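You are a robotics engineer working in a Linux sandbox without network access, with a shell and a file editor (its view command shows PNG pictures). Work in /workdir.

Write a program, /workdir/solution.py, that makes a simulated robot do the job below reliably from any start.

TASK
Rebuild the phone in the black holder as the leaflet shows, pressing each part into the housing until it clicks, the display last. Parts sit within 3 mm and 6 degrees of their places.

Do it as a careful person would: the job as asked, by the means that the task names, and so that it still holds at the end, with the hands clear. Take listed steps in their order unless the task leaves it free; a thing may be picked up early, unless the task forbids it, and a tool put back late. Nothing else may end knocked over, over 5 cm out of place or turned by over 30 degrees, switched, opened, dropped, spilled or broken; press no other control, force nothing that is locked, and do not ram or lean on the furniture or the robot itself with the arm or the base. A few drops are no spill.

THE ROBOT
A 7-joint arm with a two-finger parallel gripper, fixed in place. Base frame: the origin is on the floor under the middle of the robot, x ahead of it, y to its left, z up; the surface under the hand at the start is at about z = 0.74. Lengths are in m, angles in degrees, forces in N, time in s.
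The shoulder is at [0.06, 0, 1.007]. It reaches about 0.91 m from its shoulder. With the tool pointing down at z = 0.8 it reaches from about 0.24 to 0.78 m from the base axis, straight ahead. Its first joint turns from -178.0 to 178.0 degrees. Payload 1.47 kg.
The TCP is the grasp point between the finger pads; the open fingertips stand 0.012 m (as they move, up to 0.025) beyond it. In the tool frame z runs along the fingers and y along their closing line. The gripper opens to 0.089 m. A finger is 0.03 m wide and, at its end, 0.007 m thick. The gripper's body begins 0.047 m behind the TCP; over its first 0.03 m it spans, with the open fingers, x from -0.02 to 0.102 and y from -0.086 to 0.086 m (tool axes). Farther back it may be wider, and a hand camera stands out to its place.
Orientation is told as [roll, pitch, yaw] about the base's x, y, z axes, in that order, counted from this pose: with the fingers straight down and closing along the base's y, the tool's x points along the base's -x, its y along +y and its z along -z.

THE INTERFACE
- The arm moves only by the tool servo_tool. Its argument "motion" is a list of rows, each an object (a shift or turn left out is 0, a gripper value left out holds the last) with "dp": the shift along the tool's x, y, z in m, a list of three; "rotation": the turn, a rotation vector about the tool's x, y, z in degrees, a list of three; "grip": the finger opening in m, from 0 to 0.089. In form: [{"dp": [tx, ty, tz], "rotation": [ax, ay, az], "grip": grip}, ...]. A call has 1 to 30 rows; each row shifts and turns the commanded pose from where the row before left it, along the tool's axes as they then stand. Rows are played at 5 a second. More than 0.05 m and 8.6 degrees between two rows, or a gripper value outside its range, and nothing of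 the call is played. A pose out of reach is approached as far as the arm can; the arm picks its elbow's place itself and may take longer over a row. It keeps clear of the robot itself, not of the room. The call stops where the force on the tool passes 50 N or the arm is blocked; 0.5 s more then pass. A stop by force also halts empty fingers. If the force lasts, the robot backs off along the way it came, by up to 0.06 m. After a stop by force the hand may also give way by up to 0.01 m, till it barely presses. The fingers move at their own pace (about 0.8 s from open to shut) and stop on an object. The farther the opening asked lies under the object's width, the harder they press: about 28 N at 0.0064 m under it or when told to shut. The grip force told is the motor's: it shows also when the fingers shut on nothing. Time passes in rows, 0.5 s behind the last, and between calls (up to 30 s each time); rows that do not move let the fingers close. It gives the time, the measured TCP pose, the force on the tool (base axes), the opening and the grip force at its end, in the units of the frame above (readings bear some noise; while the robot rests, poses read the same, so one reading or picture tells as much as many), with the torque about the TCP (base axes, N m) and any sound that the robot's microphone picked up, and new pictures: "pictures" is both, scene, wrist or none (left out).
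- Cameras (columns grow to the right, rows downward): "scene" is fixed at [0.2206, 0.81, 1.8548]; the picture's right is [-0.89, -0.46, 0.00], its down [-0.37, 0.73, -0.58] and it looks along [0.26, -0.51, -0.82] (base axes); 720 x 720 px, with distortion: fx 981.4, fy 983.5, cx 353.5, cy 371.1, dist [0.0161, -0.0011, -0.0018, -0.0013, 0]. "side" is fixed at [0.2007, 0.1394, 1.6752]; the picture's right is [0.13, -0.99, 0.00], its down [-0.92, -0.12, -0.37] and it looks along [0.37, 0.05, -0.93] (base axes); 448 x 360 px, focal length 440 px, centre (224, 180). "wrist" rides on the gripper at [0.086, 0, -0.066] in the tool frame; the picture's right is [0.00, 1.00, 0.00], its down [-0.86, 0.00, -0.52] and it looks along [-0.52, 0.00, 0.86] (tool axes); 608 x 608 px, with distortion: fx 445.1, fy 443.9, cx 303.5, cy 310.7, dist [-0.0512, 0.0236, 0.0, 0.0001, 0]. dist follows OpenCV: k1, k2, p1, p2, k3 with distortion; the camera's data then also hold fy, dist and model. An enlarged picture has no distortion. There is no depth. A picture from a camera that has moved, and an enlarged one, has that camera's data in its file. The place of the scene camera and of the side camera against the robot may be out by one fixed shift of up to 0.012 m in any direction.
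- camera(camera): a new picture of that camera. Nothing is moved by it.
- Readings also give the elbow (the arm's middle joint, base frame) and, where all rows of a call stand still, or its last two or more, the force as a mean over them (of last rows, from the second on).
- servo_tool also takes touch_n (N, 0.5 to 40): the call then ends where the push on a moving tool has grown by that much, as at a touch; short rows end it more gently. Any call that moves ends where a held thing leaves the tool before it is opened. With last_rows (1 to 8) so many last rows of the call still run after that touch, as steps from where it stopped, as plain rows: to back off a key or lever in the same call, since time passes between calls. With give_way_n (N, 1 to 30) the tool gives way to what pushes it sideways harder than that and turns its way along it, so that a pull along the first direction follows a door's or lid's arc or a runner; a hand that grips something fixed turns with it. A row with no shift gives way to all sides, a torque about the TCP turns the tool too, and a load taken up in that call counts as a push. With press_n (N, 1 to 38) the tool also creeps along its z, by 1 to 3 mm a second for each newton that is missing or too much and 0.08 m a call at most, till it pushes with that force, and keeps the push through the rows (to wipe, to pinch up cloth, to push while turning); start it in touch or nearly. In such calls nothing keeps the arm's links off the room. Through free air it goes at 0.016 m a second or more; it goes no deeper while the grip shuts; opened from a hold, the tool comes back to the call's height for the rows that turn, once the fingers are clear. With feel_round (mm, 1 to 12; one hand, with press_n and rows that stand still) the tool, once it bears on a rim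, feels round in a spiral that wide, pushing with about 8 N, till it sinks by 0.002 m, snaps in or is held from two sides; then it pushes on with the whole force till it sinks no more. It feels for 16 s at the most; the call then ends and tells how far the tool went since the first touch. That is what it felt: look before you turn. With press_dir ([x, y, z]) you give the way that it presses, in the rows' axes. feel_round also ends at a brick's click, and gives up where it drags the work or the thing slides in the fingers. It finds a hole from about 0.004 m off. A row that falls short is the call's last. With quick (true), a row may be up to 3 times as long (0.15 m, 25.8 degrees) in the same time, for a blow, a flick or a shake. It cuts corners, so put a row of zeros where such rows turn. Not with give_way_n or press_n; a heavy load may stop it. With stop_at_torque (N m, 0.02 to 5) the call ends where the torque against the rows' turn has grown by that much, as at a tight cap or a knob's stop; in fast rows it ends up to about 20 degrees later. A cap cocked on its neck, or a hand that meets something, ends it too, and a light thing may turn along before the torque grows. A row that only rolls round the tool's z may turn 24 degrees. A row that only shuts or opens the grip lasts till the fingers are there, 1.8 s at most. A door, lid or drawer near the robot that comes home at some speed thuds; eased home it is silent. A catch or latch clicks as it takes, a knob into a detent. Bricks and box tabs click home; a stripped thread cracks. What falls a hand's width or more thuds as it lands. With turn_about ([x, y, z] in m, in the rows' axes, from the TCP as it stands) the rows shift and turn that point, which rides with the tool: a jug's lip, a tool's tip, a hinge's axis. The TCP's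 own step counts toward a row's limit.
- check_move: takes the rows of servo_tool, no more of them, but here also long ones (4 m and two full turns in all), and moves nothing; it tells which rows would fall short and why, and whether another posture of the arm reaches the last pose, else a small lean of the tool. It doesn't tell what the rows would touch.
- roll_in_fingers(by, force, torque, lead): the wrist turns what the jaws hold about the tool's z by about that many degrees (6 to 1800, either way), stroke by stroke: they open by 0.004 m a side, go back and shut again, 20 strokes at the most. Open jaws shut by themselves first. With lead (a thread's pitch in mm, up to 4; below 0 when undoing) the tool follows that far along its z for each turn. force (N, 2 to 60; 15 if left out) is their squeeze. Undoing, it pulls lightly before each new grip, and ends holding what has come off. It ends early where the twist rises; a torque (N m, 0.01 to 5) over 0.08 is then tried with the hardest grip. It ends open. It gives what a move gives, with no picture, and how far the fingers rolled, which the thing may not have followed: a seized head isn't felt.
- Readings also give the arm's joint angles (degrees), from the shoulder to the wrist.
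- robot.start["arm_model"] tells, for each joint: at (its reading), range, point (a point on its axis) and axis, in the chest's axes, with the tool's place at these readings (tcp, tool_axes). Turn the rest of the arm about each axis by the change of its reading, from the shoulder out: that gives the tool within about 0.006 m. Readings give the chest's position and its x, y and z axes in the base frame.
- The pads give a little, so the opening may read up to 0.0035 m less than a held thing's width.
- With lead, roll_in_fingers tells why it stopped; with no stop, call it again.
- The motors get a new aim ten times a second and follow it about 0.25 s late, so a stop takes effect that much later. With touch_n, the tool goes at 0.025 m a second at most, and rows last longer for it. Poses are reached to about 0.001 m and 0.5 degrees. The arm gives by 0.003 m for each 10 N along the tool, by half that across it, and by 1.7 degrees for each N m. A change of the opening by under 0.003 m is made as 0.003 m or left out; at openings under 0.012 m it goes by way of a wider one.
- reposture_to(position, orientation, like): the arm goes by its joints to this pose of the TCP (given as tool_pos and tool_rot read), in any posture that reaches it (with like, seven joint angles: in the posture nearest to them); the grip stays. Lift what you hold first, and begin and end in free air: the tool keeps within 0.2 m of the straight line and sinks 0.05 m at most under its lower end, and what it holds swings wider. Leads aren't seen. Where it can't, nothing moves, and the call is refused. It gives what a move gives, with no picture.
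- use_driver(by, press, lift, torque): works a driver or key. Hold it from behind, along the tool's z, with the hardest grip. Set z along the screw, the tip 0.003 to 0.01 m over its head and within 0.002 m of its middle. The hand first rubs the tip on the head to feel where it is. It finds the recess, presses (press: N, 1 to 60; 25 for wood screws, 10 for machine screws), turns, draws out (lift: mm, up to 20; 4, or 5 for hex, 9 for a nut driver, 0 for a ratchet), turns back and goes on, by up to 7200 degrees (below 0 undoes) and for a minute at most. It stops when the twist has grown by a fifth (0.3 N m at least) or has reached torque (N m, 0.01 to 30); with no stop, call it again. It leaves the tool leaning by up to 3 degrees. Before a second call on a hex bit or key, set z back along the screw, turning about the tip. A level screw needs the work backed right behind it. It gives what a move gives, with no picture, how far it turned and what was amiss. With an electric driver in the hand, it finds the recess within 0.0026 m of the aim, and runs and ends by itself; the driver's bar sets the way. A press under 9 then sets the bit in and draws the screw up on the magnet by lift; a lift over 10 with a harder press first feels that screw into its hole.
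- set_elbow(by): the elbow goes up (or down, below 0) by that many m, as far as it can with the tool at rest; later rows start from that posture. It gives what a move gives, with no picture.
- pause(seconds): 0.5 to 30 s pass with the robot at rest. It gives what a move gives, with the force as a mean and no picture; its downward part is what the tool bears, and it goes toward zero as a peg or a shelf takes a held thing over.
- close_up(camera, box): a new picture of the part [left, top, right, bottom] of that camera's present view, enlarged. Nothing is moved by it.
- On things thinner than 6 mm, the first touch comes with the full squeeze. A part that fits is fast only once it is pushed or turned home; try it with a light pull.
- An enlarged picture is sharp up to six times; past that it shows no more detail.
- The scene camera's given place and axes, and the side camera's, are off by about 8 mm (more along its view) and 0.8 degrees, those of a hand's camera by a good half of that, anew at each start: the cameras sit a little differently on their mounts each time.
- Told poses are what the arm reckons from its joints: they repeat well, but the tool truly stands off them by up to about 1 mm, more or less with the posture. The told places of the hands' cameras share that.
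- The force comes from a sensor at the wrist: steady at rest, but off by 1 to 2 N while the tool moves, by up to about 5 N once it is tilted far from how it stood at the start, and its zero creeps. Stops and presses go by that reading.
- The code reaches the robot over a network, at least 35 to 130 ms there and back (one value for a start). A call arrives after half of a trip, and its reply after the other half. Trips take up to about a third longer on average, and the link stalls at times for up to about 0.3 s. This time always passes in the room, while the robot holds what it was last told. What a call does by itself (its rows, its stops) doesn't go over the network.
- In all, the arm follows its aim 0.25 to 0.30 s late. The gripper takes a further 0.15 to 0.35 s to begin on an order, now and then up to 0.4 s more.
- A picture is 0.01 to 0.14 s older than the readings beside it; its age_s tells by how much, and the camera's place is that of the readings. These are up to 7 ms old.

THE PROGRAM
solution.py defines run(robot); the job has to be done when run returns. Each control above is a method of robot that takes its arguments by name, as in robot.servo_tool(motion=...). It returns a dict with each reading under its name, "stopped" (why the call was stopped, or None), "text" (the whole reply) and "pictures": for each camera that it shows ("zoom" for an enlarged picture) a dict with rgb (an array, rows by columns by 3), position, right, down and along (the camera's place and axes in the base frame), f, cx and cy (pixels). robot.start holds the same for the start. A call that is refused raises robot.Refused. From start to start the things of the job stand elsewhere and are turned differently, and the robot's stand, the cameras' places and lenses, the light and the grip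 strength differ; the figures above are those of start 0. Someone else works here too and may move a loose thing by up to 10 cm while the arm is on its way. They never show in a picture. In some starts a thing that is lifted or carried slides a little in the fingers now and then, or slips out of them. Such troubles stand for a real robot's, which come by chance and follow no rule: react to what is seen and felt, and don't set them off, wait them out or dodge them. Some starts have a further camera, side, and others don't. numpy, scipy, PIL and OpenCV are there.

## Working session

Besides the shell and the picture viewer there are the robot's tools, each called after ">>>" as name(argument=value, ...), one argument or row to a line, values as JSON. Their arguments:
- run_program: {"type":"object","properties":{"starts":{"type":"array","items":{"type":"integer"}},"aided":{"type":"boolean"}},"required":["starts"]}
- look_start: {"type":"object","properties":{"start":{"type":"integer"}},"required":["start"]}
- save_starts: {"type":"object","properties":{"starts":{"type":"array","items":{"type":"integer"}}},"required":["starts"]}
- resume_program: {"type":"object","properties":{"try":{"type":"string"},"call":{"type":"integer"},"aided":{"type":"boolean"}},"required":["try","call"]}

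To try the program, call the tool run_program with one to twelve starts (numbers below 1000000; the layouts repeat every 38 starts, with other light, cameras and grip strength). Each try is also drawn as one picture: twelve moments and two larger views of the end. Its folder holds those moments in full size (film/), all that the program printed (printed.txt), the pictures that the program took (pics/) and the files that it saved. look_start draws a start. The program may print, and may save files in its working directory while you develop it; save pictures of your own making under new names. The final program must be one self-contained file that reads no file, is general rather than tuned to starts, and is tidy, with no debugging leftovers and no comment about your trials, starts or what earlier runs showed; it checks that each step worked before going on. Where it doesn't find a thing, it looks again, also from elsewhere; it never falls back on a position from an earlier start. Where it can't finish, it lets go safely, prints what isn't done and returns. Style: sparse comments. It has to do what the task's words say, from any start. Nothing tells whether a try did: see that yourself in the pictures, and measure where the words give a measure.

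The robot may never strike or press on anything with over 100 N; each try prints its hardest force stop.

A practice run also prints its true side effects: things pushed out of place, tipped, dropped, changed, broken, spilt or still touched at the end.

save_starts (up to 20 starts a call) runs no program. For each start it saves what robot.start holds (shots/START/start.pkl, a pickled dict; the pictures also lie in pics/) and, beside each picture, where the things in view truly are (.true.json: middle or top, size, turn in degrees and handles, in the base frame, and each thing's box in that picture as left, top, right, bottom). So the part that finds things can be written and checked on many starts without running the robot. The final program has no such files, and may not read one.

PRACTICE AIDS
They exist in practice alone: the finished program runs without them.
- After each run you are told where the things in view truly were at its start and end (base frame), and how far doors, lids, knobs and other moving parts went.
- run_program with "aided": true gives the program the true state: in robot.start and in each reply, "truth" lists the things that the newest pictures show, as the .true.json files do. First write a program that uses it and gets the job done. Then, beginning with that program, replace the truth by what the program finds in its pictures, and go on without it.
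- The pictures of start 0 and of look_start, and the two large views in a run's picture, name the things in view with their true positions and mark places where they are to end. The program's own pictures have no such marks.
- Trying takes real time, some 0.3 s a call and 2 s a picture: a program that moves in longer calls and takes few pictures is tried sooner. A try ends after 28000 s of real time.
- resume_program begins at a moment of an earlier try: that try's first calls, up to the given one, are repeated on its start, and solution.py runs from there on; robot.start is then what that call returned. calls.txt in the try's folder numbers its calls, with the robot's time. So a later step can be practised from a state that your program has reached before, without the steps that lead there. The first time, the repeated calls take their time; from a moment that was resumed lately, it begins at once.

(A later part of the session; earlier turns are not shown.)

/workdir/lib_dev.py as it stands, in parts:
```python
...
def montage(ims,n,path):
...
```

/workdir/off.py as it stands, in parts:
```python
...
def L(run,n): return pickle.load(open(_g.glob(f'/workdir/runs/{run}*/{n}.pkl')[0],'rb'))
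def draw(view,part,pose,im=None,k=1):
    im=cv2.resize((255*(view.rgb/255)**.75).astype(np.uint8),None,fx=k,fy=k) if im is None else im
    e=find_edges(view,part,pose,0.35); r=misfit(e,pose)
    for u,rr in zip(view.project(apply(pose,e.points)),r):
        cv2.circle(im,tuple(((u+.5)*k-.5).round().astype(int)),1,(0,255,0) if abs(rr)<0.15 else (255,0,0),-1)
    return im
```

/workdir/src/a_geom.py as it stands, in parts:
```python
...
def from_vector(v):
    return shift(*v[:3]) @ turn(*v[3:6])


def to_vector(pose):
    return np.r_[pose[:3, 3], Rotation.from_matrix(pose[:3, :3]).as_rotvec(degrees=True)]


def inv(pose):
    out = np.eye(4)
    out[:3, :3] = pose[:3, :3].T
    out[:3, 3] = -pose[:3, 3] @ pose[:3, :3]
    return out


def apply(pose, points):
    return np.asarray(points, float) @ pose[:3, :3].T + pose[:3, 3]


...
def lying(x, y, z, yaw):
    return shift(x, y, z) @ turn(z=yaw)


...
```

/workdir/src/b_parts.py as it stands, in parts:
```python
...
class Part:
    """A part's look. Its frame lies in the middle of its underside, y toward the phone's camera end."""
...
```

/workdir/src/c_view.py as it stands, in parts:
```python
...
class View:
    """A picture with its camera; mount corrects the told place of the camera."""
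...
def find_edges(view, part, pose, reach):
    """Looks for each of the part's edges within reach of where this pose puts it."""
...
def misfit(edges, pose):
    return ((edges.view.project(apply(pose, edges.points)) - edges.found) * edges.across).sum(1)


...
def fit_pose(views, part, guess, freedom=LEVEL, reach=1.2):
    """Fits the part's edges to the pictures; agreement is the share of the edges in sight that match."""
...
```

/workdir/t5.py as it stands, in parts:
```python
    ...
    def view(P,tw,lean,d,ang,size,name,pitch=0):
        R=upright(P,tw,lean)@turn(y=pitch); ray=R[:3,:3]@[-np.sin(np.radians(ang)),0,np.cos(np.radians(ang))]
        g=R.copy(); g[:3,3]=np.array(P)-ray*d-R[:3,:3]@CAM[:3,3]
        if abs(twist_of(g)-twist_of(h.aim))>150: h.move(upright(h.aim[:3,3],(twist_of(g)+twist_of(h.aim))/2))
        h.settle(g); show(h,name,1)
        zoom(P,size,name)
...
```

```bash
cd /workdir && cat src/c_view.py src/d_hand.py dev.py off.py lib_dev.py t5.py
```

```text
# ---------------------------------------------------------------- pictures

class View:
    """A picture with its camera; mount corrects the told place of the camera."""

    def __init__(self, picture, mount=np.eye(4)):
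        self.rgb = np.ascontiguousarray(picture["rgb"], np.float32)
        self.told = shift(*np.multiply(picture["position"], 1000.0))
        axes = np.array([picture["right"], picture["down"], picture["along"]], float).T
        self.told[:3, :3] = Rotation.from_matrix(axes).as_matrix()
        self.pose = self.told @ mount
        self.f = np.array([picture["f"], picture.get("fy", picture["f"])], float)
        self.centre = np.array([picture["cx"], picture["cy"]]) - 0.5
        self.dist = picture.get("dist")
        self.clear = np.ones(self.rgb.shape[:2], np.uint8)
        self.blurred = {}

    def project(self, points):
        c = apply(inv(self.pose), points)
        xy = np.clip(c[..., :2] / np.maximum(c[..., 2:], 1.0), -2, 2)
        if self.dist is not None:
            k1, k2, p1, p2, k3 = self.dist
            x, y = xy[..., 0], xy[..., 1]
            r2 = x * x + y * y
            g = 1 + r2 * (k1 + r2 * (k2 + r2 * k3))
            xy = np.stack([x * g + 2 * p1 * x * y + p2 * (r2 + 2 * x * x), y * g + p1 * (r2 + 2 * y * y) + 2 * p2 * x * y], -1)
        return xy * self.f + self.centre

    def scale_at(self, points):
        """Pixels to the mm."""
        return self.f[0] / np.maximum(apply(inv(self.pose), points)[..., 2], 1.0)

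    def hide(self, corners):
        cv2.fillConvexPoly(self.clear, cv2.convexHull(self.project(corners).round().astype(np.int32)), 0)

    def sample(self, uv, blur):
        """Colours at a 2-D array of picture points, and whether they can be seen."""
        blur = max(round(blur * 2) / 2, 0.5)
        if blur not in self.blurred:
            self.blurred[blur] = cv2.GaussianBlur(self.rgb, (0, 0), blur)
        uv = uv.astype(np.float32)
        return (cv2.remap(self.blurred[blur], uv, None, cv2.INTER_LINEAR, borderMode=cv2.BORDER_REPLICATE),
                cv2.remap(self.clear, uv, None, cv2.INTER_NEAREST) > 0)


Edges = namedtuple("Edges", "view index points found across seen")


def find_edges(view, part, pose, reach):
    """Looks for each of the part's edges within reach of where this pose puts it."""
    e = part.edges
    eye = apply(inv(pose), view.pose[:3, 3])
    points = np.c_[e[:, :2], np.where(((eye[:2] - e[:, :2]) * e[:, 2:4]).sum(1) > 0, e[:, 4], e[:, 5])]
    normals = np.c_[e[:, 2:4], np.zeros(len(e))]
    uv = view.project(apply(pose, points))
    along = view.project(apply(pose, points + 0.1 * np.cross([0, 0, 1], normals))) - uv
    along /= np.maximum(norm(along), 1e-9)[:, None]
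    across = along[:, ::-1] * [-1, 1]
    scale = view.scale_at(apply(pose, points))
    half = max(reach * np.median(scale), 3.0)
    offsets = np.linspace(-half, half, 21)
    step = offsets[1] - offsets[0]
    line = uv[:, None] + offsets[:, None] * across[:, None]
    colours, clear = zip(*[view.sample(line + k * max(step, 1.5) * along[:, None], min(max(0.7 * step, 1.0), 3.0)) for k in (-1, 0, 1)])
    slope = np.gradient(np.mean(colours, 0), axis=1) / min(step, 1.4)
    strength = np.where(e[:, 9:] < 0, norm(slope), (slope * e[:, None, 6:9]).sum(-1))
    rows = np.arange(len(e))
    best = np.argmax((strength * clear[1] * (1 - 0.5 * (offsets / half) ** 2))[:, 1:-1], 1) + 1
    before, peak, after = (strength[rows, best + k] for k in (-1, 0, 1))
    exact = offsets[best] + step * np.clip(0.5 * (after - before) / np.maximum(2 * peak - before - after, 1e-6), -1, 1)
    seen = clear[1][:, 6:15].all(1)
    good = seen & (peak > 2.5)
    found = uv + exact[:, None] * across
    return Edges(view, rows[good], points[good], found[good], (across / scale[:, None])[good], seen)


def misfit(edges, pose):
    return ((edges.view.project(apply(pose, edges.points)) - edges.found) * edges.across).sum(1)


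Fit = namedtuple("Fit", "pose agreement visible edges")

# How far a pose may stray from the guess, in the part's axes: three shifts and three turns.
LEVEL = (9, 9, 0.001, 0.001, 0.001, 20)
RAISED = (9, 9, 9, 0.001, 0.001, 20)
FREE = (9, 9, 9, 20, 20, 20)


def fit_pose(views, part, guess, freedom=LEVEL, reach=1.2):
    """Fits the part's edges to the pictures; agreement is the share of the edges in sight that match."""
    freedom = np.array(freedom, float)
    if part.period == 0:
        freedom[5] = 0.001
    x = np.zeros(6)
    grain = max(0.06, 0.7 / max(v.scale_at(guess[:3, 3]) for v in views))
    for reach in np.geomspace(reach, 0.35, 3 if reach < 2 else 5):
        edges = [find_edges(v, part, guess @ from_vector(x), reach) for v in views]

        def errors(at):
            return np.concatenate([misfit(e, guess @ from_vector(at)) for e in edges])

        r = errors(x)
        jac = np.stack([(errors(x + d) - r) / 0.01 for d in np.eye(6) * 0.01], 1)
        move = np.zeros(6)
        for spread in np.geomspace(max(reach / 2, grain), max(reach / 6, grain), 6):
            weight = 1 / (1 + ((r + jac @ move) / spread) ** 2) ** 2 / (3 * spread) ** 2
            move = -np.linalg.solve(jac.T * weight @ jac + np.diag(freedom ** -2), jac.T @ (weight * r) + x / freedom ** 2)
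        x += move
    seen = sum(e.seen.sum() for e in edges)
    agreement = (abs(errors(x)) < 2 * grain).sum() / max(seen, 1)
    return Fit(guess @ from_vector(x), agreement, seen / len(part.edges) / len(views), edges)


def grid_on(plane, width, height, scale):
    """Points of a plane as the pixels of a picture from above."""
    xs = (np.arange(2 * int(width * scale / 2) + 1) - int(width * scale / 2)) / scale
    ys = (np.arange(2 * int(height * scale / 2) + 1) - int(height * scale / 2)) / scale
    x, y = np.meshgrid(xs, -ys)
    return apply(plane, np.stack([x, y, 0 * x], -1))


def from_above(view, plane, width, height, scale):
    points = grid_on(plane, width, height, scale)
    return (*view.sample(view.project(points), 0.4 * view.scale_at(plane[:3, 3]) / scale), points)


# ---------------------------------------------------------------- the arm

DOWN = np.diag([-1.0, 1.0, -1.0, 1.0])
SHOULDER = np.array([60.0, 0.0, 1007.0])


def tip_length(opening):
    """How far the fingertips stand beyond the TCP at this opening."""
    return np.interp(opening, [0, 10, 20, 32, 45, 60, 75, 89], [23.6, 24.4, 24.5, 24.1, 22.8, 20.5, 16.6, 11.6])


def azimuth(point):
    return heading(point[:2] - SHOULDER[:2])


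def twist_of(pose):
    """The wrist's turn: 0 with the hand camera on the far side, 180 at the last joint's end."""
    return wrap(heading(pose[:2, 1]) + 90 - azimuth(pose[:3, 3]))


def upright(point, twist=0.0, lean=0.0):
    """A tool pose pointing down at this point, leaning outward by lean."""
    return shift(*point) @ turn(z=azimuth(np.asarray(point))) @ turn(y=-lean) @ turn(z=180 + twist) @ DOWN


class Hand:
    def __init__(self, robot):
        self.robot = robot
        self.heard = ""
        self.note(robot.start)
        self.aim = self.pose.copy()
        self.step_axes = turn(z=heading(robot.start["pictures"]["scene"]["right"]))

    def note(self, reply):
        self.reply = reply
        self.pose = shift(*np.multiply(reply["tool_pos"], 1000.0))
        self.pose[:3, :3] = Rotation.from_euler("xyz", reply["tool_rot"], degrees=True).as_matrix() @ DOWN[:3, :3]
        self.opening = reply["grip_width"] * 1000.0
        self.squeeze = reply["finger_force"]
        self.force = np.array(reply.get("mean force", reply["ft_force"]), float)
        self.stopped = reply["stopped"]
        self.heard += reply["text"]

    def play(self, poses, grip=None, **options):
        """Runs through the poses, one a row. Returns whether it got to the end."""
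        for first in range(0, len(poses), 30):
            rows, last = [], self.aim
            for pose in poses[first:first + 30]:
                v = to_vector(inv(last) @ pose)
                rows.append({"dp": (v[:3] / 1000).tolist(), "rotation": v[3:].tolist()})
                last = pose
            if grip is not None and first == 0:
                rows[0]["grip"] = float(np.clip(grip, 0, 89)) / 1000
            self.note(self.robot.servo_tool(motion=rows, **options))
            if self.stopped:
                way = last[:3, 3] - self.aim[:3, 3]
                way /= max(norm(way), 1e-9)
                self.aim = shift(*way * (way @ (self.pose[:3, 3] - self.aim[:3, 3]))) @ self.aim
            else:
                self.aim = last
            off, angle = gap(self.aim, self.pose)
            if off > 1.5 + 0.4 * norm(self.force) or angle > 1.5:
                self.aim = self.pose.copy()
                return False
            if self.stopped:
                return False
        return True

    def line(self, goal, step=40.0, start=None):
        start = self.aim if start is None else start
        v = to_vector(inv(start) @ goal)
        n = int(max(norm(v[:3]) / step, norm(v[3:]) / 8.0) - 1e-6) + 1
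        return [start @ from_vector(v * k / n) for k in range(1, n + 1)]

    def move(self, goal, step=40.0, **options):
        return self.play(self.line(goal, step), **options)

    def settle(self, goal, **options):
        """Comes to rest exactly at goal; the last step exceeds the arm's smallest step on every axis."""
        axes = self.step_axes[:3, :3]
        before = shift(*goal[:3, 3] + axes @ [2.6, 2.6, 2.6]) @ turn(*axes @ [1.3, 1.3, 1.3]) @ shift(*-goal[:3, 3]) @ goal
        return self.play(self.line(before) + [before, goal, goal, goal], **options)

    def grip(self, opening):
        self.play([self.aim] * 3, grip=opening)

    def reposture(self, goal):
        angles = Rotation.from_matrix((goal @ DOWN)[:3, :3]).as_euler("xyz", degrees=True)
        like = [float(azimuth(goal[:3, 3])), 10, 0, 100, 0, 70, float(-twist_of(goal))]
        self.note(self.robot.reposture_to(position=(goal[:3, 3] / 1000).tolist(), orientation=angles.tolist(), like=like))
        self.aim = self.pose.copy()


import pickle
KN={'stopped', 'text', 'time_s', 'tool_pos', 'tool_rot', 'ft_force', 'moment', 'grip_width', 'finger_force', 'joint angles', 'elbow', 'chest position', 'chest axes', 'truth', 'pictures', 'arm_model',"joints allow a turn about the tool's z of",'mean force'}
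np.set_printoptions(precision=2,suppress=True,linewidth=200)
def show(h,tag='',j=False):
    r=h.reply
    print(tag,r['time_s'],h.pose[:3,3],'err',to_vector(inv(h.aim)@h.pose),'F',h.force,'M',r['moment'],'g',round(h.opening,1),h.squeeze,r['joint angles'] if j else '',(r['stopped'] or '')[:60],{k:v for k,v in r.items() if k not in KN} or '')
import glob as _g
for _f in sorted(_g.glob('/workdir/src/*.py')): exec(compile(open(_f).read(),_f,'exec'))
from lib_dev import *
np.set_printoptions(precision=2,suppress=True,linewidth=200)
def L(run,n): return pickle.load(open(_g.glob(f'/workdir/runs/{run}*/{n}.pkl')[0],'rb'))
def draw(view,part,pose,im=None,k=1):
    im=cv2.resize((255*(view.rgb/255)**.75).astype(np.uint8),None,fx=k,fy=k) if im is None else im
    e=find_edges(view,part,pose,0.35); r=misfit(e,pose)
    for u,rr in zip(view.project(apply(pose,e.points)),r):
        cv2.circle(im,tuple(((u+.5)*k-.5).round().astype(int)),1,(0,255,0) if abs(rr)<0.15 else (255,0,0),-1)
    return im
import pickle, json, numpy as np, cv2
from PIL import Image
def load(s): return pickle.load(open(f'shots/{s}/start.pkl','rb'))
def truth(s):
    t={}
    import glob
    for f in glob.glob(f'shots/{s}/pics/*.true.json'):
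        for th in json.load(open(f))['things']: t[th['name']]=th
    return t
def montage(ims,n,path):
    h=max(i.shape[0] for i in ims);w=max(i.shape[1] for i in ims)
    r=(len(ims)+n-1)//n
    M=np.zeros((r*h,n*w,3),np.uint8)
    for k,i in enumerate(ims):
        if i.ndim==2: i=np.dstack([i]*3)
        M[(k//n)*h:(k//n)*h+i.shape[0],(k%n)*w:(k%n)*w+i.shape[1]]=i
    Image.fromarray(M).save(path)
CAM=np.eye(4);CAM[:3,3]=[86.5,0,-67];CAM[:3,:3]=np.array([[0,1,0],[-0.8559,0,-0.517],[-0.517,0,0.8559]]).T
CAM=CAM@from_vector([-3.4,-.7,-8,-.72,.58,-.7])
def run(robot):
    h=Hand(robot); show(h,'start',1)
    h.reposture(upright([520,-100,950])); show(h,'rep',1); print(h.reply['text'])
    def view(P,tw,lean,d,ang,size,name,pitch=0):
        R=upright(P,tw,lean)@turn(y=pitch); ray=R[:3,:3]@[-np.sin(np.radians(ang)),0,np.cos(np.radians(ang))]
        g=R.copy(); g[:3,3]=np.array(P)-ray*d-R[:3,:3]@CAM[:3,3]
        if abs(twist_of(g)-twist_of(h.aim))>150: h.move(upright(h.aim[:3,3],(twist_of(g)+twist_of(h.aim))/2))
        h.settle(g); show(h,name,1)
        zoom(P,size,name)
    def zoom(P,size,name):
        c=apply(inv(h.pose@CAM),P); u,v=445*c[:2]/c[2]+304; k=min(303,max(51,445*size/2/c[2]))
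        u=np.clip(u,k,608-k);v=np.clip(v,k,608-k)
        z=dict(robot.close_up(camera='wrist',box=[int(u-k),int(v-k),int(u-k)+int(2*k),int(v-k)+int(2*k)])['pictures']['zoom'])
        z['tool']=h.pose;z['aim']=h.aim;z['joints']=h.reply['joint angles'];z['opening']=h.opening
        pickle.dump(z,open(name+'.pkl','wb'))
    P=[609,-108,752]
    for k,(tw,lean,d,ang) in enumerate([(-135,0,230,22),(-90,0,200,22),(-90,20,240,20),(-45,0,220,25),(0,0,220,22),(0,25,230,20),(0,25,340,15),(45,10,220,22),(90,0,200,22),(90,-15,240,20),(135,0,230,22)]):
        view(P,tw,lean,d,ang,225,f'holder{k}')
    H=lying(684,10,754,-87)
    for k,(tw,lean,ang) in enumerate([(90,0,10),(90,0,38),(0,20,20),(-90,0,38)]):
        view(H[:3,3],tw,lean,180,ang,150,f'housing{k}')
        if k!=3:
            for j,y in enumerate((-45,45)): zoom(apply(H,[0,y,0]),70,f'housing{k}_{j}')
    view([686,165,753],-90,0,150,35,95,'main0',pitch=10)
    view([686,165,753],0,20,150,15,95,'main1')
    view([598,-244,752],-90,0,150,38,140,'display0',pitch=22)
    view([598,-244,752],0,20,200,15,150,'display1')
    h.move(upright([560,-110,960],0))
    h.settle(upright([640,-110,930],0,85)); show(h,'leaf',1)
    zoom([879,-110,873],400,'leaf')
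    zoom([870,-160,855],110,'leaf7');zoom([870,-255,855],110,'leaf8');zoom([830,30,785],110,'leaf9')
    print([t for t in robot.camera(camera='side')['truth'] if 'leaf' in t['name'] or 'hold' in t['name']])
```

View /workdir/start0/pics/000_scene.png

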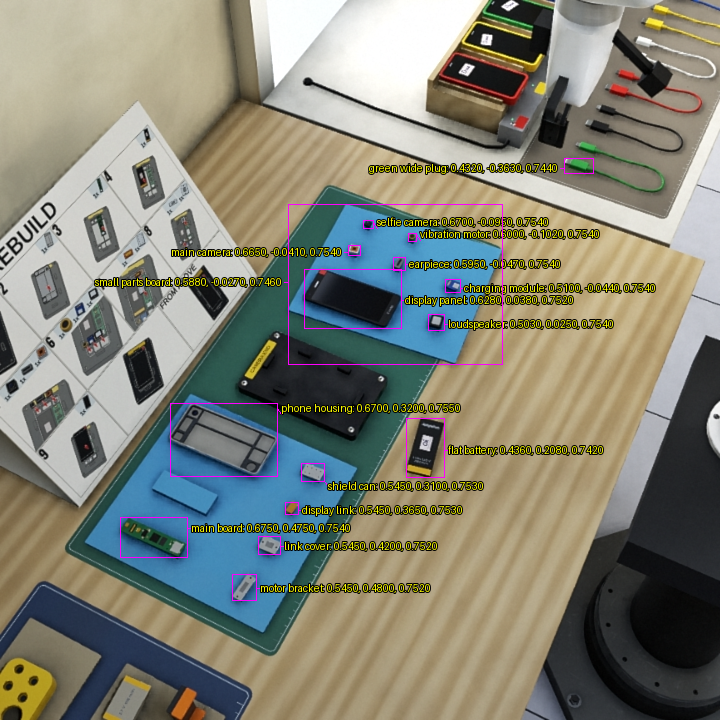

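```bash
cd /workdir && cat fit0.py && python -c "
from off import *
ims=[L('008',n)['rgb'] for n in ['holder1','holder5','housing0','housing1','main0','display0']]
montage([(255*(i/255)**.75).astype(np.uint8) for i in ims],3,'m.png')
"
```

```text
from off import *
M=from_vector([-3.2,-.7,-7.9,-.72,.58,-.7])
V=[View(L('008',f'holder{k}'),M) for k in range(11)]
im=[from_above(V[k],lying(608.6,-108.4,z,-89.5),120,190,6)[0].astype(np.uint8) for k,z in((1,754),(4,754),(8,754))]
montage([(255*(i/255)**.6).astype(np.uint8) for i in im],3,'m.png')
```

View /workdir/m.png

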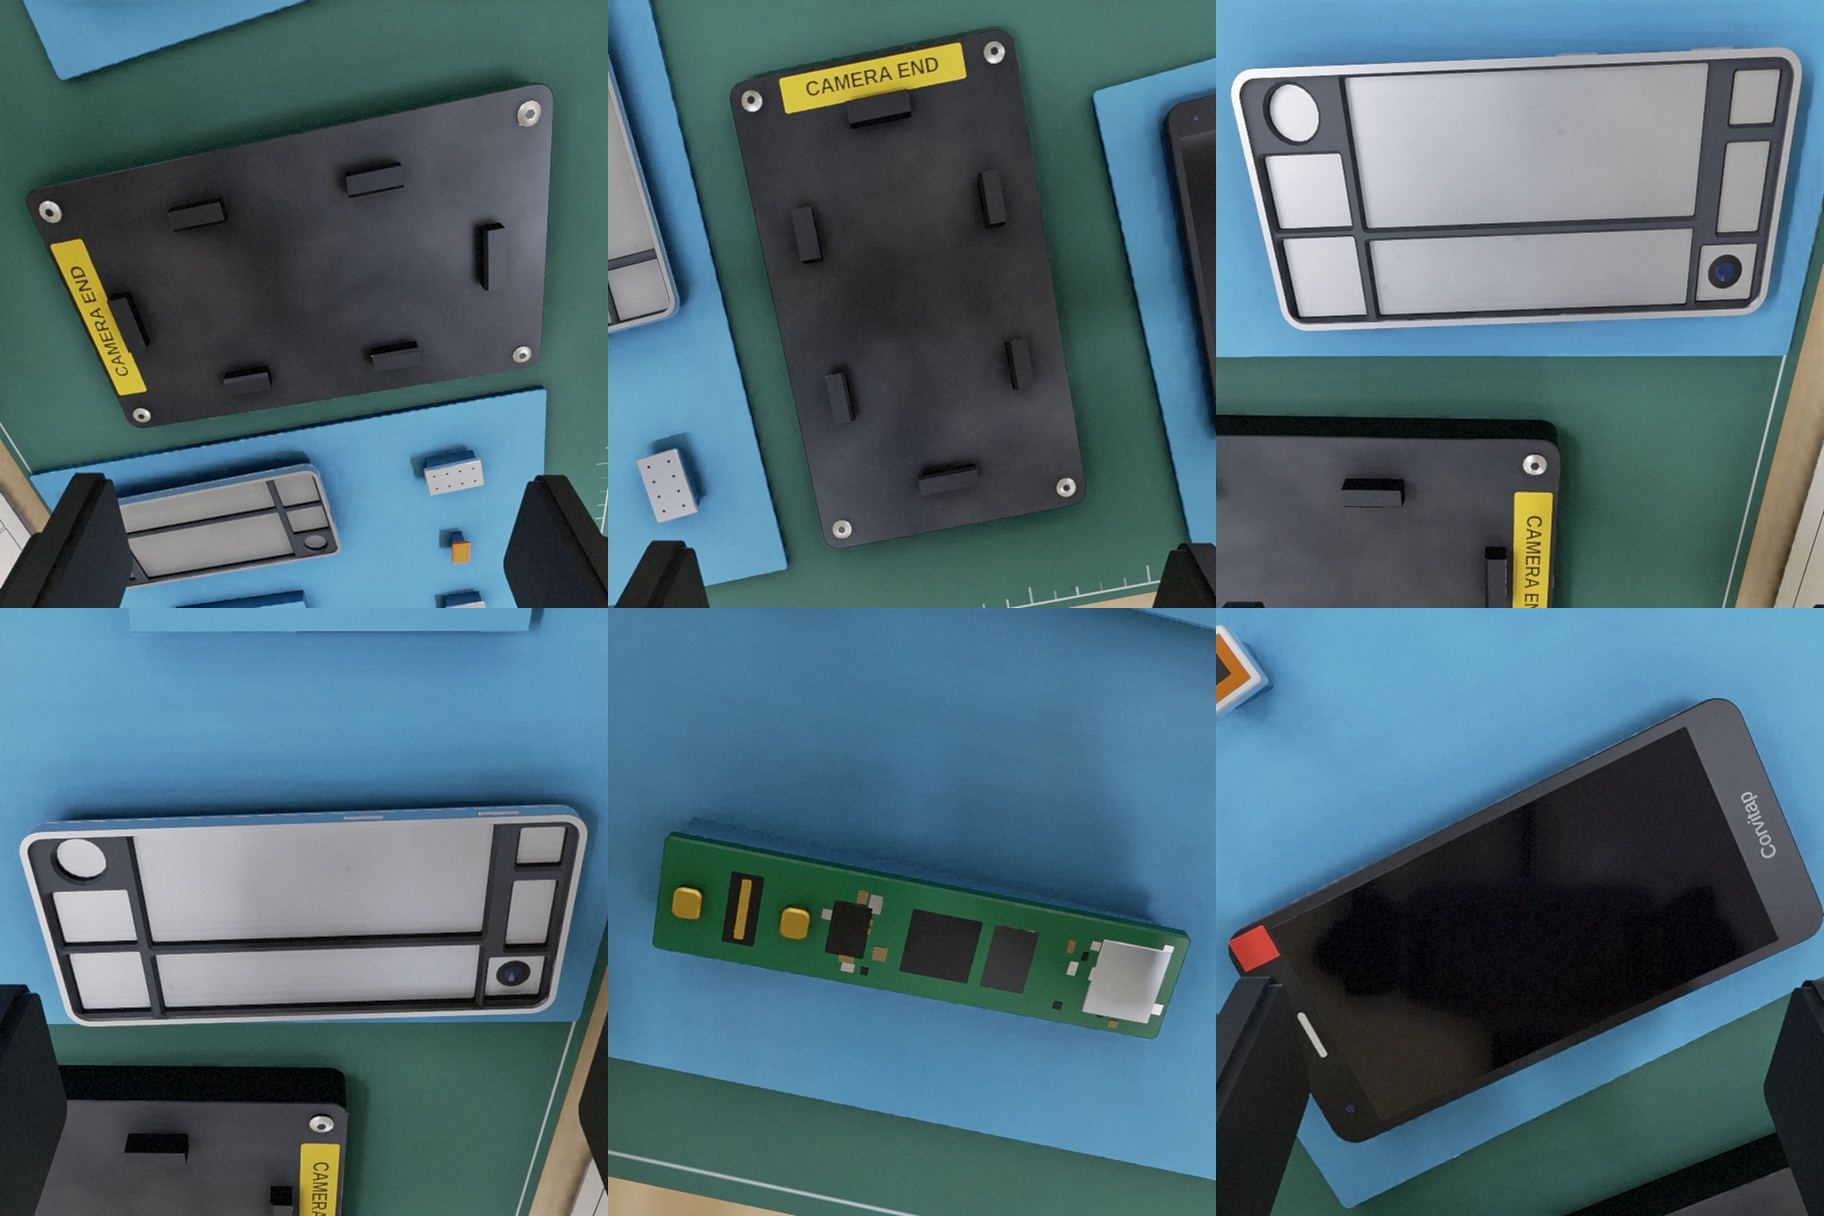

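```bash
cd /workdir && cat > fit1.py <<'EOF'
from off import *
M=from_vector([-3.2,-.7,-7.9,-.72,.58,-.7])
V=[View(L('008',f'holder{k}'),M) for k in range(11)]
ims=[]
for v in V:
    f=fit_pose([v],HOLDER,lying(608.6,-108.4,742,-89.5),LEVEL,3)
    f=fit_pose([v],HOLDER,f.pose,FREE,2)
    print(to_vector(f.pose),round(f.agreement,2),round(f.visible,2))
    ims.append(draw(v,HOLDER,f.pose))
montage(ims[:6],3,'m.png')
EOF
python fit1.py
```

```text
[ 609.2  -107.53  744.38    0.07   -0.39  -89.66] 0.76 0.99
[ 607.64 -106.53  741.87    0.07   -0.51  -89.75] 0.57 1.0
[ 608.39 -107.69  742.63   -0.02   -0.65  -89.78] 0.65 1.0
[ 609.67 -106.57  740.84    0.15   -0.06  -89.61] 0.59 1.0
[ 609.02 -108.97  743.24   -0.16    0.57  -89.45] 0.73 1.0
[ 609.01 -108.89  743.33    0.21   -0.31  -89.52] 0.7 1.0
[ 608.97 -109.12  743.5     0.43    0.15  -89.54] 0.74 1.0
[ 608.32 -109.49  742.2    -0.5    -0.41  -89.59] 0.57 1.0
[ 609.35 -110.    741.75    0.58    1.12  -89.61] 0.54 1.0
[ 608.49 -109.79  741.17   -0.07    0.43  -89.59] 0.58 1.0
[ 609.71 -108.53  741.96   -0.54    0.    -89.58] 0.53 1.0
```

View /workdir/m.png

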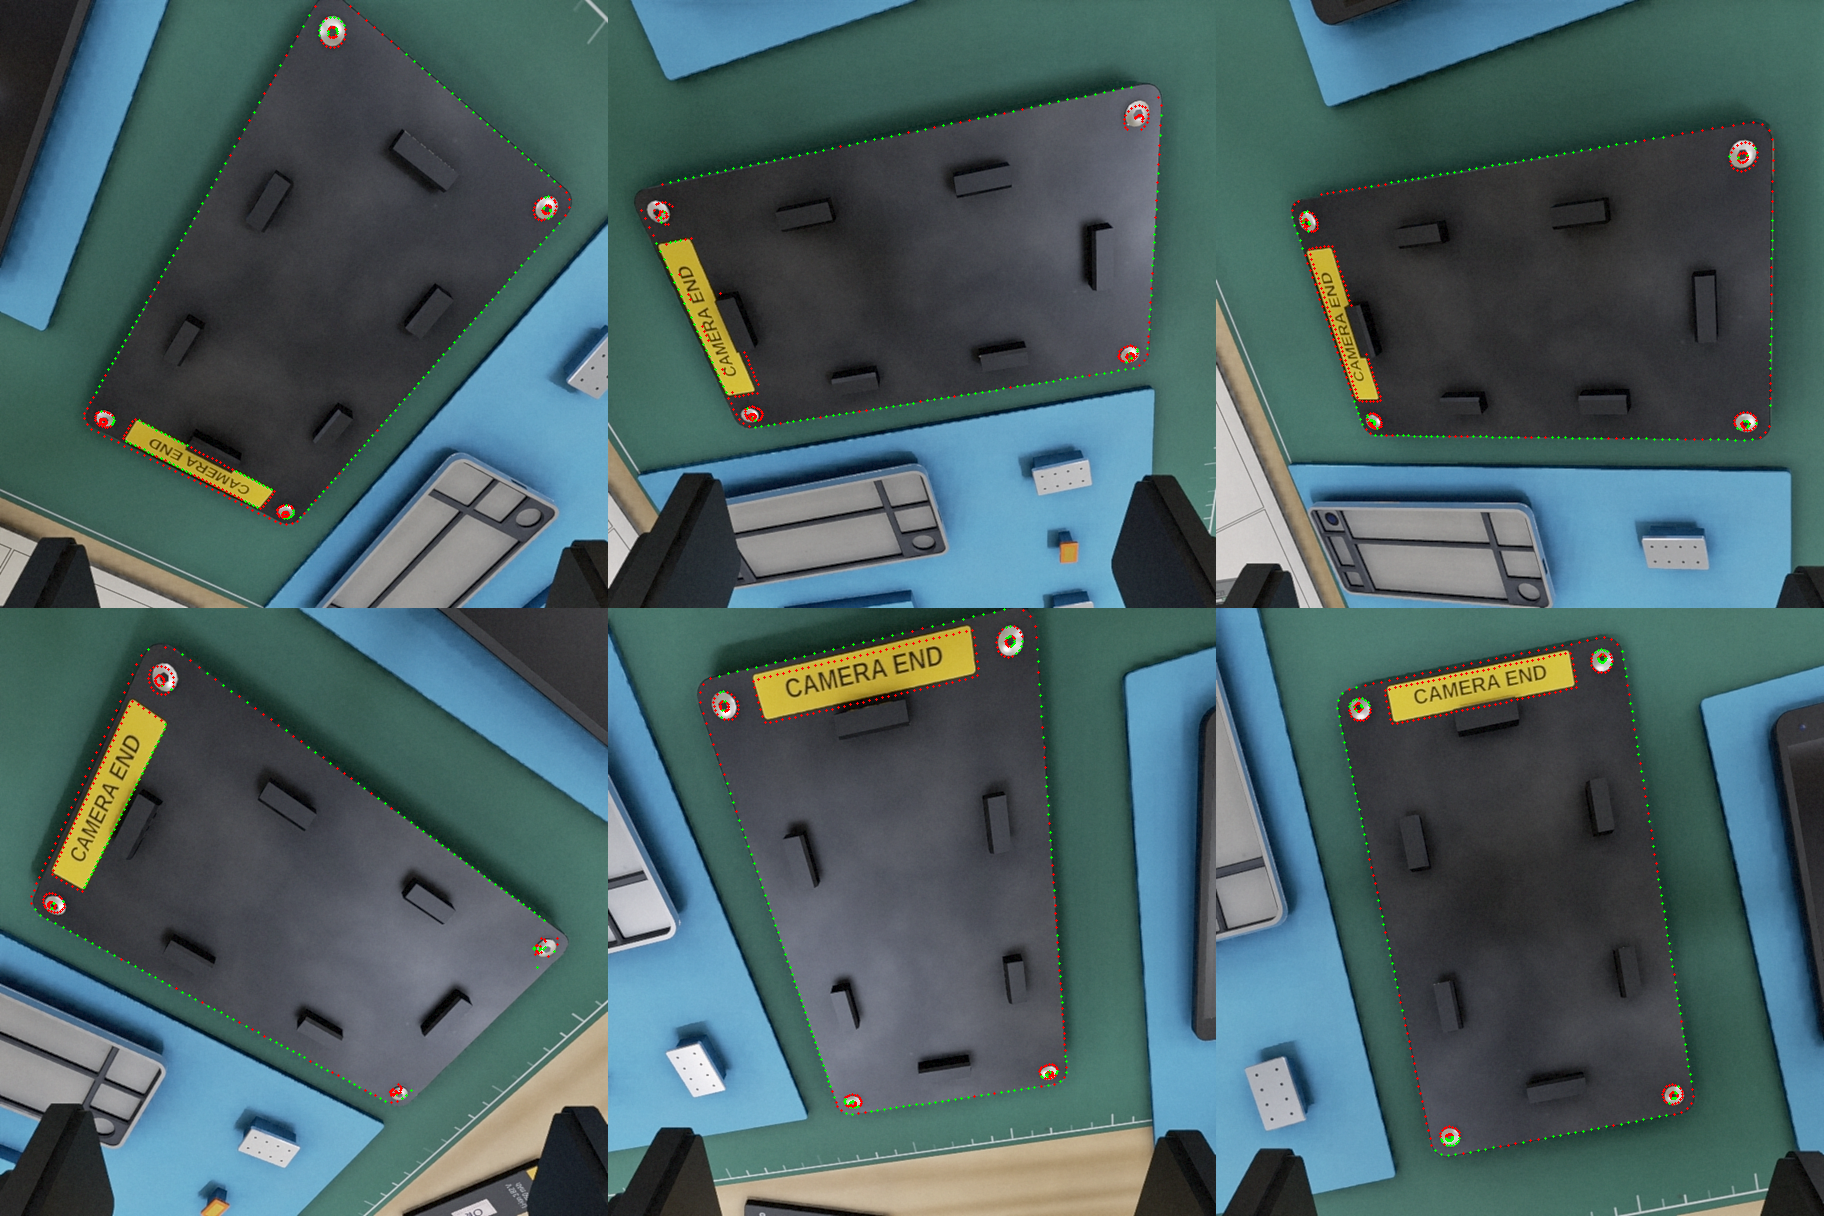

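```bash
cd /workdir && cat > ba.py <<'EOF'
from off import *
def pts_for(part,view,pose,idx):
    e=part.edges[idx]; eye=apply(inv(pose),view.pose[:3,3])
    return np.c_[e[:, :2], np.where(((eye[:2] - e[:, :2]) * e[:, 2:4]).sum(1) > 0, e[:, 4], e[:, 5])]
import sys
_outline=outline
class Frozen:
    """keeps point counts fixed while dims vary"""
    def __init__(s): s.rec=[]; s.i=None
    def __call__(s,x,y,w,h,r,step):
        if s.i is None:
            c=[(int(round(2*((h if k%2==0 else w)/2-r)/step)),int(round(r*np.pi/2/step))) for k in range(4)]; s.rec.append(c)
        else: c=s.rec[s.i]; s.i+=1
        P,N=[],[]
        for k in range(4):
            n = np.array([np.cos(k * np.pi / 2), np.sin(k * np.pi / 2)]).round(); t = np.array([-n[1], n[0]])
            out, half = abs(n) @ [w / 2, h / 2], abs(t) @ [w / 2, h / 2] - r
            for q in (np.arange(c[k][0]) + 0.5) / max(c[k][0], 1) * 2 - 1: P.append(n * out + t * half * q); N.append(n)
            for a in (np.arange(c[k][1]) + 0.5) / max(c[k][1], 1) * np.pi / 2:
                N.append(n * np.cos(a) + t * np.sin(a)); P.append(n * (out - r) + t * half + r * N[-1])
        return np.array(P)+[x,y],np.array(N)
def bundle(views,build,p0,pose0,mount0,sig_view=(0.3,0.05),sig_mount=(5,1),freedom=(9,9,9,.05,.05,9),reaches=(2,1,.6,.4),sig_f=1e-6,verbose=True,sigp=3.0,fs=0.08):
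    import off
    names=list(p0); n=len(names); x=np.r_[[p0[k] for k in names],np.zeros(13+6*len(views))]
    x0=x.copy(); f0=[v.f.copy() for v in views]
    sig=np.r_[[sigp]*n,freedom,np.repeat(sig_mount,3),sig_f,np.tile(np.repeat(sig_view,3),len(views))]
    def setup(x):
        pose=pose0@from_vector(x[n:n+6]); M=mount0@from_vector(x[n+6:n+12])
        for v,f in zip(views,f0): v.pose=v.told@M; v.f=f*(1+x[n+12]/100)
        return pose,M,[pose@from_vector(x[n+13+6*i:n+19+6*i]) for i in range(len(views))]
    for reach in reaches:
        F=Frozen(); off.outline=F
        part=build(**dict(zip(names,x))); pose,M,poses=setup(x)
        E=[find_edges(v,part,p,reach) for v,p in zip(views,poses)]
        cache={}
        def res(x,raw=False):
            key=tuple(x[:n])
            if key not in cache: F.i=0; cache[key]=build(**dict(zip(names,x)))
            pt=cache[key]; pose,M,poses=setup(x)
            if len(pt.edges)!=len(part.edges): pt=part
            r=[misfit(e._replace(points=pts_for(pt,e.view,p,e.index)),p) for e,p in zip(E,poses)]
            if raw: return r
            return np.concatenate(r)
        for it in range(2):
            r=res(x); J=np.stack([(res(x+d)-r)/1e-3 for d in np.eye(len(x))*1e-3],1); mv=np.zeros(len(x))
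            for s in np.geomspace(max(reach/2,fs),max(reach/6,fs),8):
                w=1/(1+((r+J@mv)/s)**2)**2/(2*s)**2
                A=J.T*w@J+np.diag(sig**-2.); mv=-np.linalg.solve(A,J.T@(w*r)+(x-x0)/sig**2)
            x=x+mv
    R=res(x,True); pose,M,poses=setup(x); sd=np.sqrt(np.diag(np.linalg.inv(A)))
    off.outline=_outline
    if verbose:
        print({k:f'{v:.2f}±{s:.2f}' for k,v,s in zip(names,x,sd)})
        print('pose',to_vector(pose),'mount',to_vector(M),'±',sd[n+6:n+12],'f%',x[n+12].round(3))
        for i,r in enumerate(R): print(i,x[n+13+6*i:n+19+6*i],len(r),np.median(abs(r)).round(3))
    return dict(zip(names,x)),pose,M,poses
EOF
cat > fit1.py <<'EOF'
from ba import *
M=from_vector([-3.2,-.7,-7.9,-.72,.58,-.7])
V=[View(L('008',f'holder{k}'),M) for k in range(11)]
def build(w,h,r,lw,lh,ly,lz,sx,sy,sd,sz,hd,hz,bz):
    p=Part("holder", (w, h, 12.4, r), "black", [
    ("gold", 0, ly, lw, lh, 0.6, lz),
    *[("silver", x, y, sd, sd, sd/2, sz) for x in (-sx, sx) for y in (-sy, sy)],
    *[("black", x, y, hd, hd, hd/2, hz) for x in (-sx, sx) for y in (-sy, sy)]], use_outline=True)
    p.edges[p.edges[:,9]<0,4]=bz
    return p
p,pose,M,poses=bundle(V,build,dict(w=104,h=178,r=7,lw=67,lh=12.5,ly=80.5,lz=12,sx=44.5,sy=81,sd=7.6,sz=12.3,hd=2.6,hz=14,bz=0),lying(609,-108.4,742.5,-89.6),M,reaches=(4,3,2,1,.7,.7),fs=.12,sig_f=1e-5)
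montage([draw(v,build(**p),q) for v,q in list(zip(V,poses))[3:9]],3,'m.png')
EOF
time python fit1.py
```

```text
{'w': '102.94±0.26', 'h': '174.67±0.43', 'r': '5.85±0.14', 'lw': '66.05±0.17', 'lh': '12.18±0.04', 'ly': '79.77±0.20', 'lz': '11.91±0.07', 'sx': '43.90±0.11', 'sy': '79.80±0.20', 'sd': '7.17±0.03', 'sz': '12.96±0.06', 'hd': '2.39±0.02', 'hz': '13.82±0.06', 'bz': '10.98±0.35'}
pose [ 609.25 -108.22  743.17    0.01    0.09  -89.9 ] mount [-3.53 -1.45 -6.53 -0.78  0.38 -0.34] ± [0.23 0.31 0.72 0.03 0.07 0.13] f% 0.0
0 [-0.06  0.12  0.17 -0.02  0.02 -0.02] 412 0.071
1 [-0.01 -0.01 -0.05  0.    0.01 -0.  ] 414 0.063
2 [ 0.13  0.03  0.04  0.   -0.    0.  ] 414 0.083
3 [-0.05 -0.1   0.18 -0.01  0.01 -0.  ] 414 0.05
4 [-0.1   0.14  0.09 -0.01 -0.01  0.02] 413 0.067
5 [ 0.02  0.14 -0.3   0.01  0.    0.01] 414 0.069
6 [ 0.23 -0.19 -0.18 -0.   -0.    0.  ] 414 0.064
7 [-0.   -0.05  0.02 -0.01  0.01  0.  ] 410 0.063
8 [-0.09  0.18 -0.19 -0.    0.02 -0.  ] 414 0.075
9 [ 0.02 -0.09  0.25 -0.02  0.01 -0.01] 414 0.063
10 [-0.09 -0.16 -0.02 -0.    0.    0.  ] 414 0.076
real	0m5.141s
user	0m6.391s
sys	0m0.156s
```

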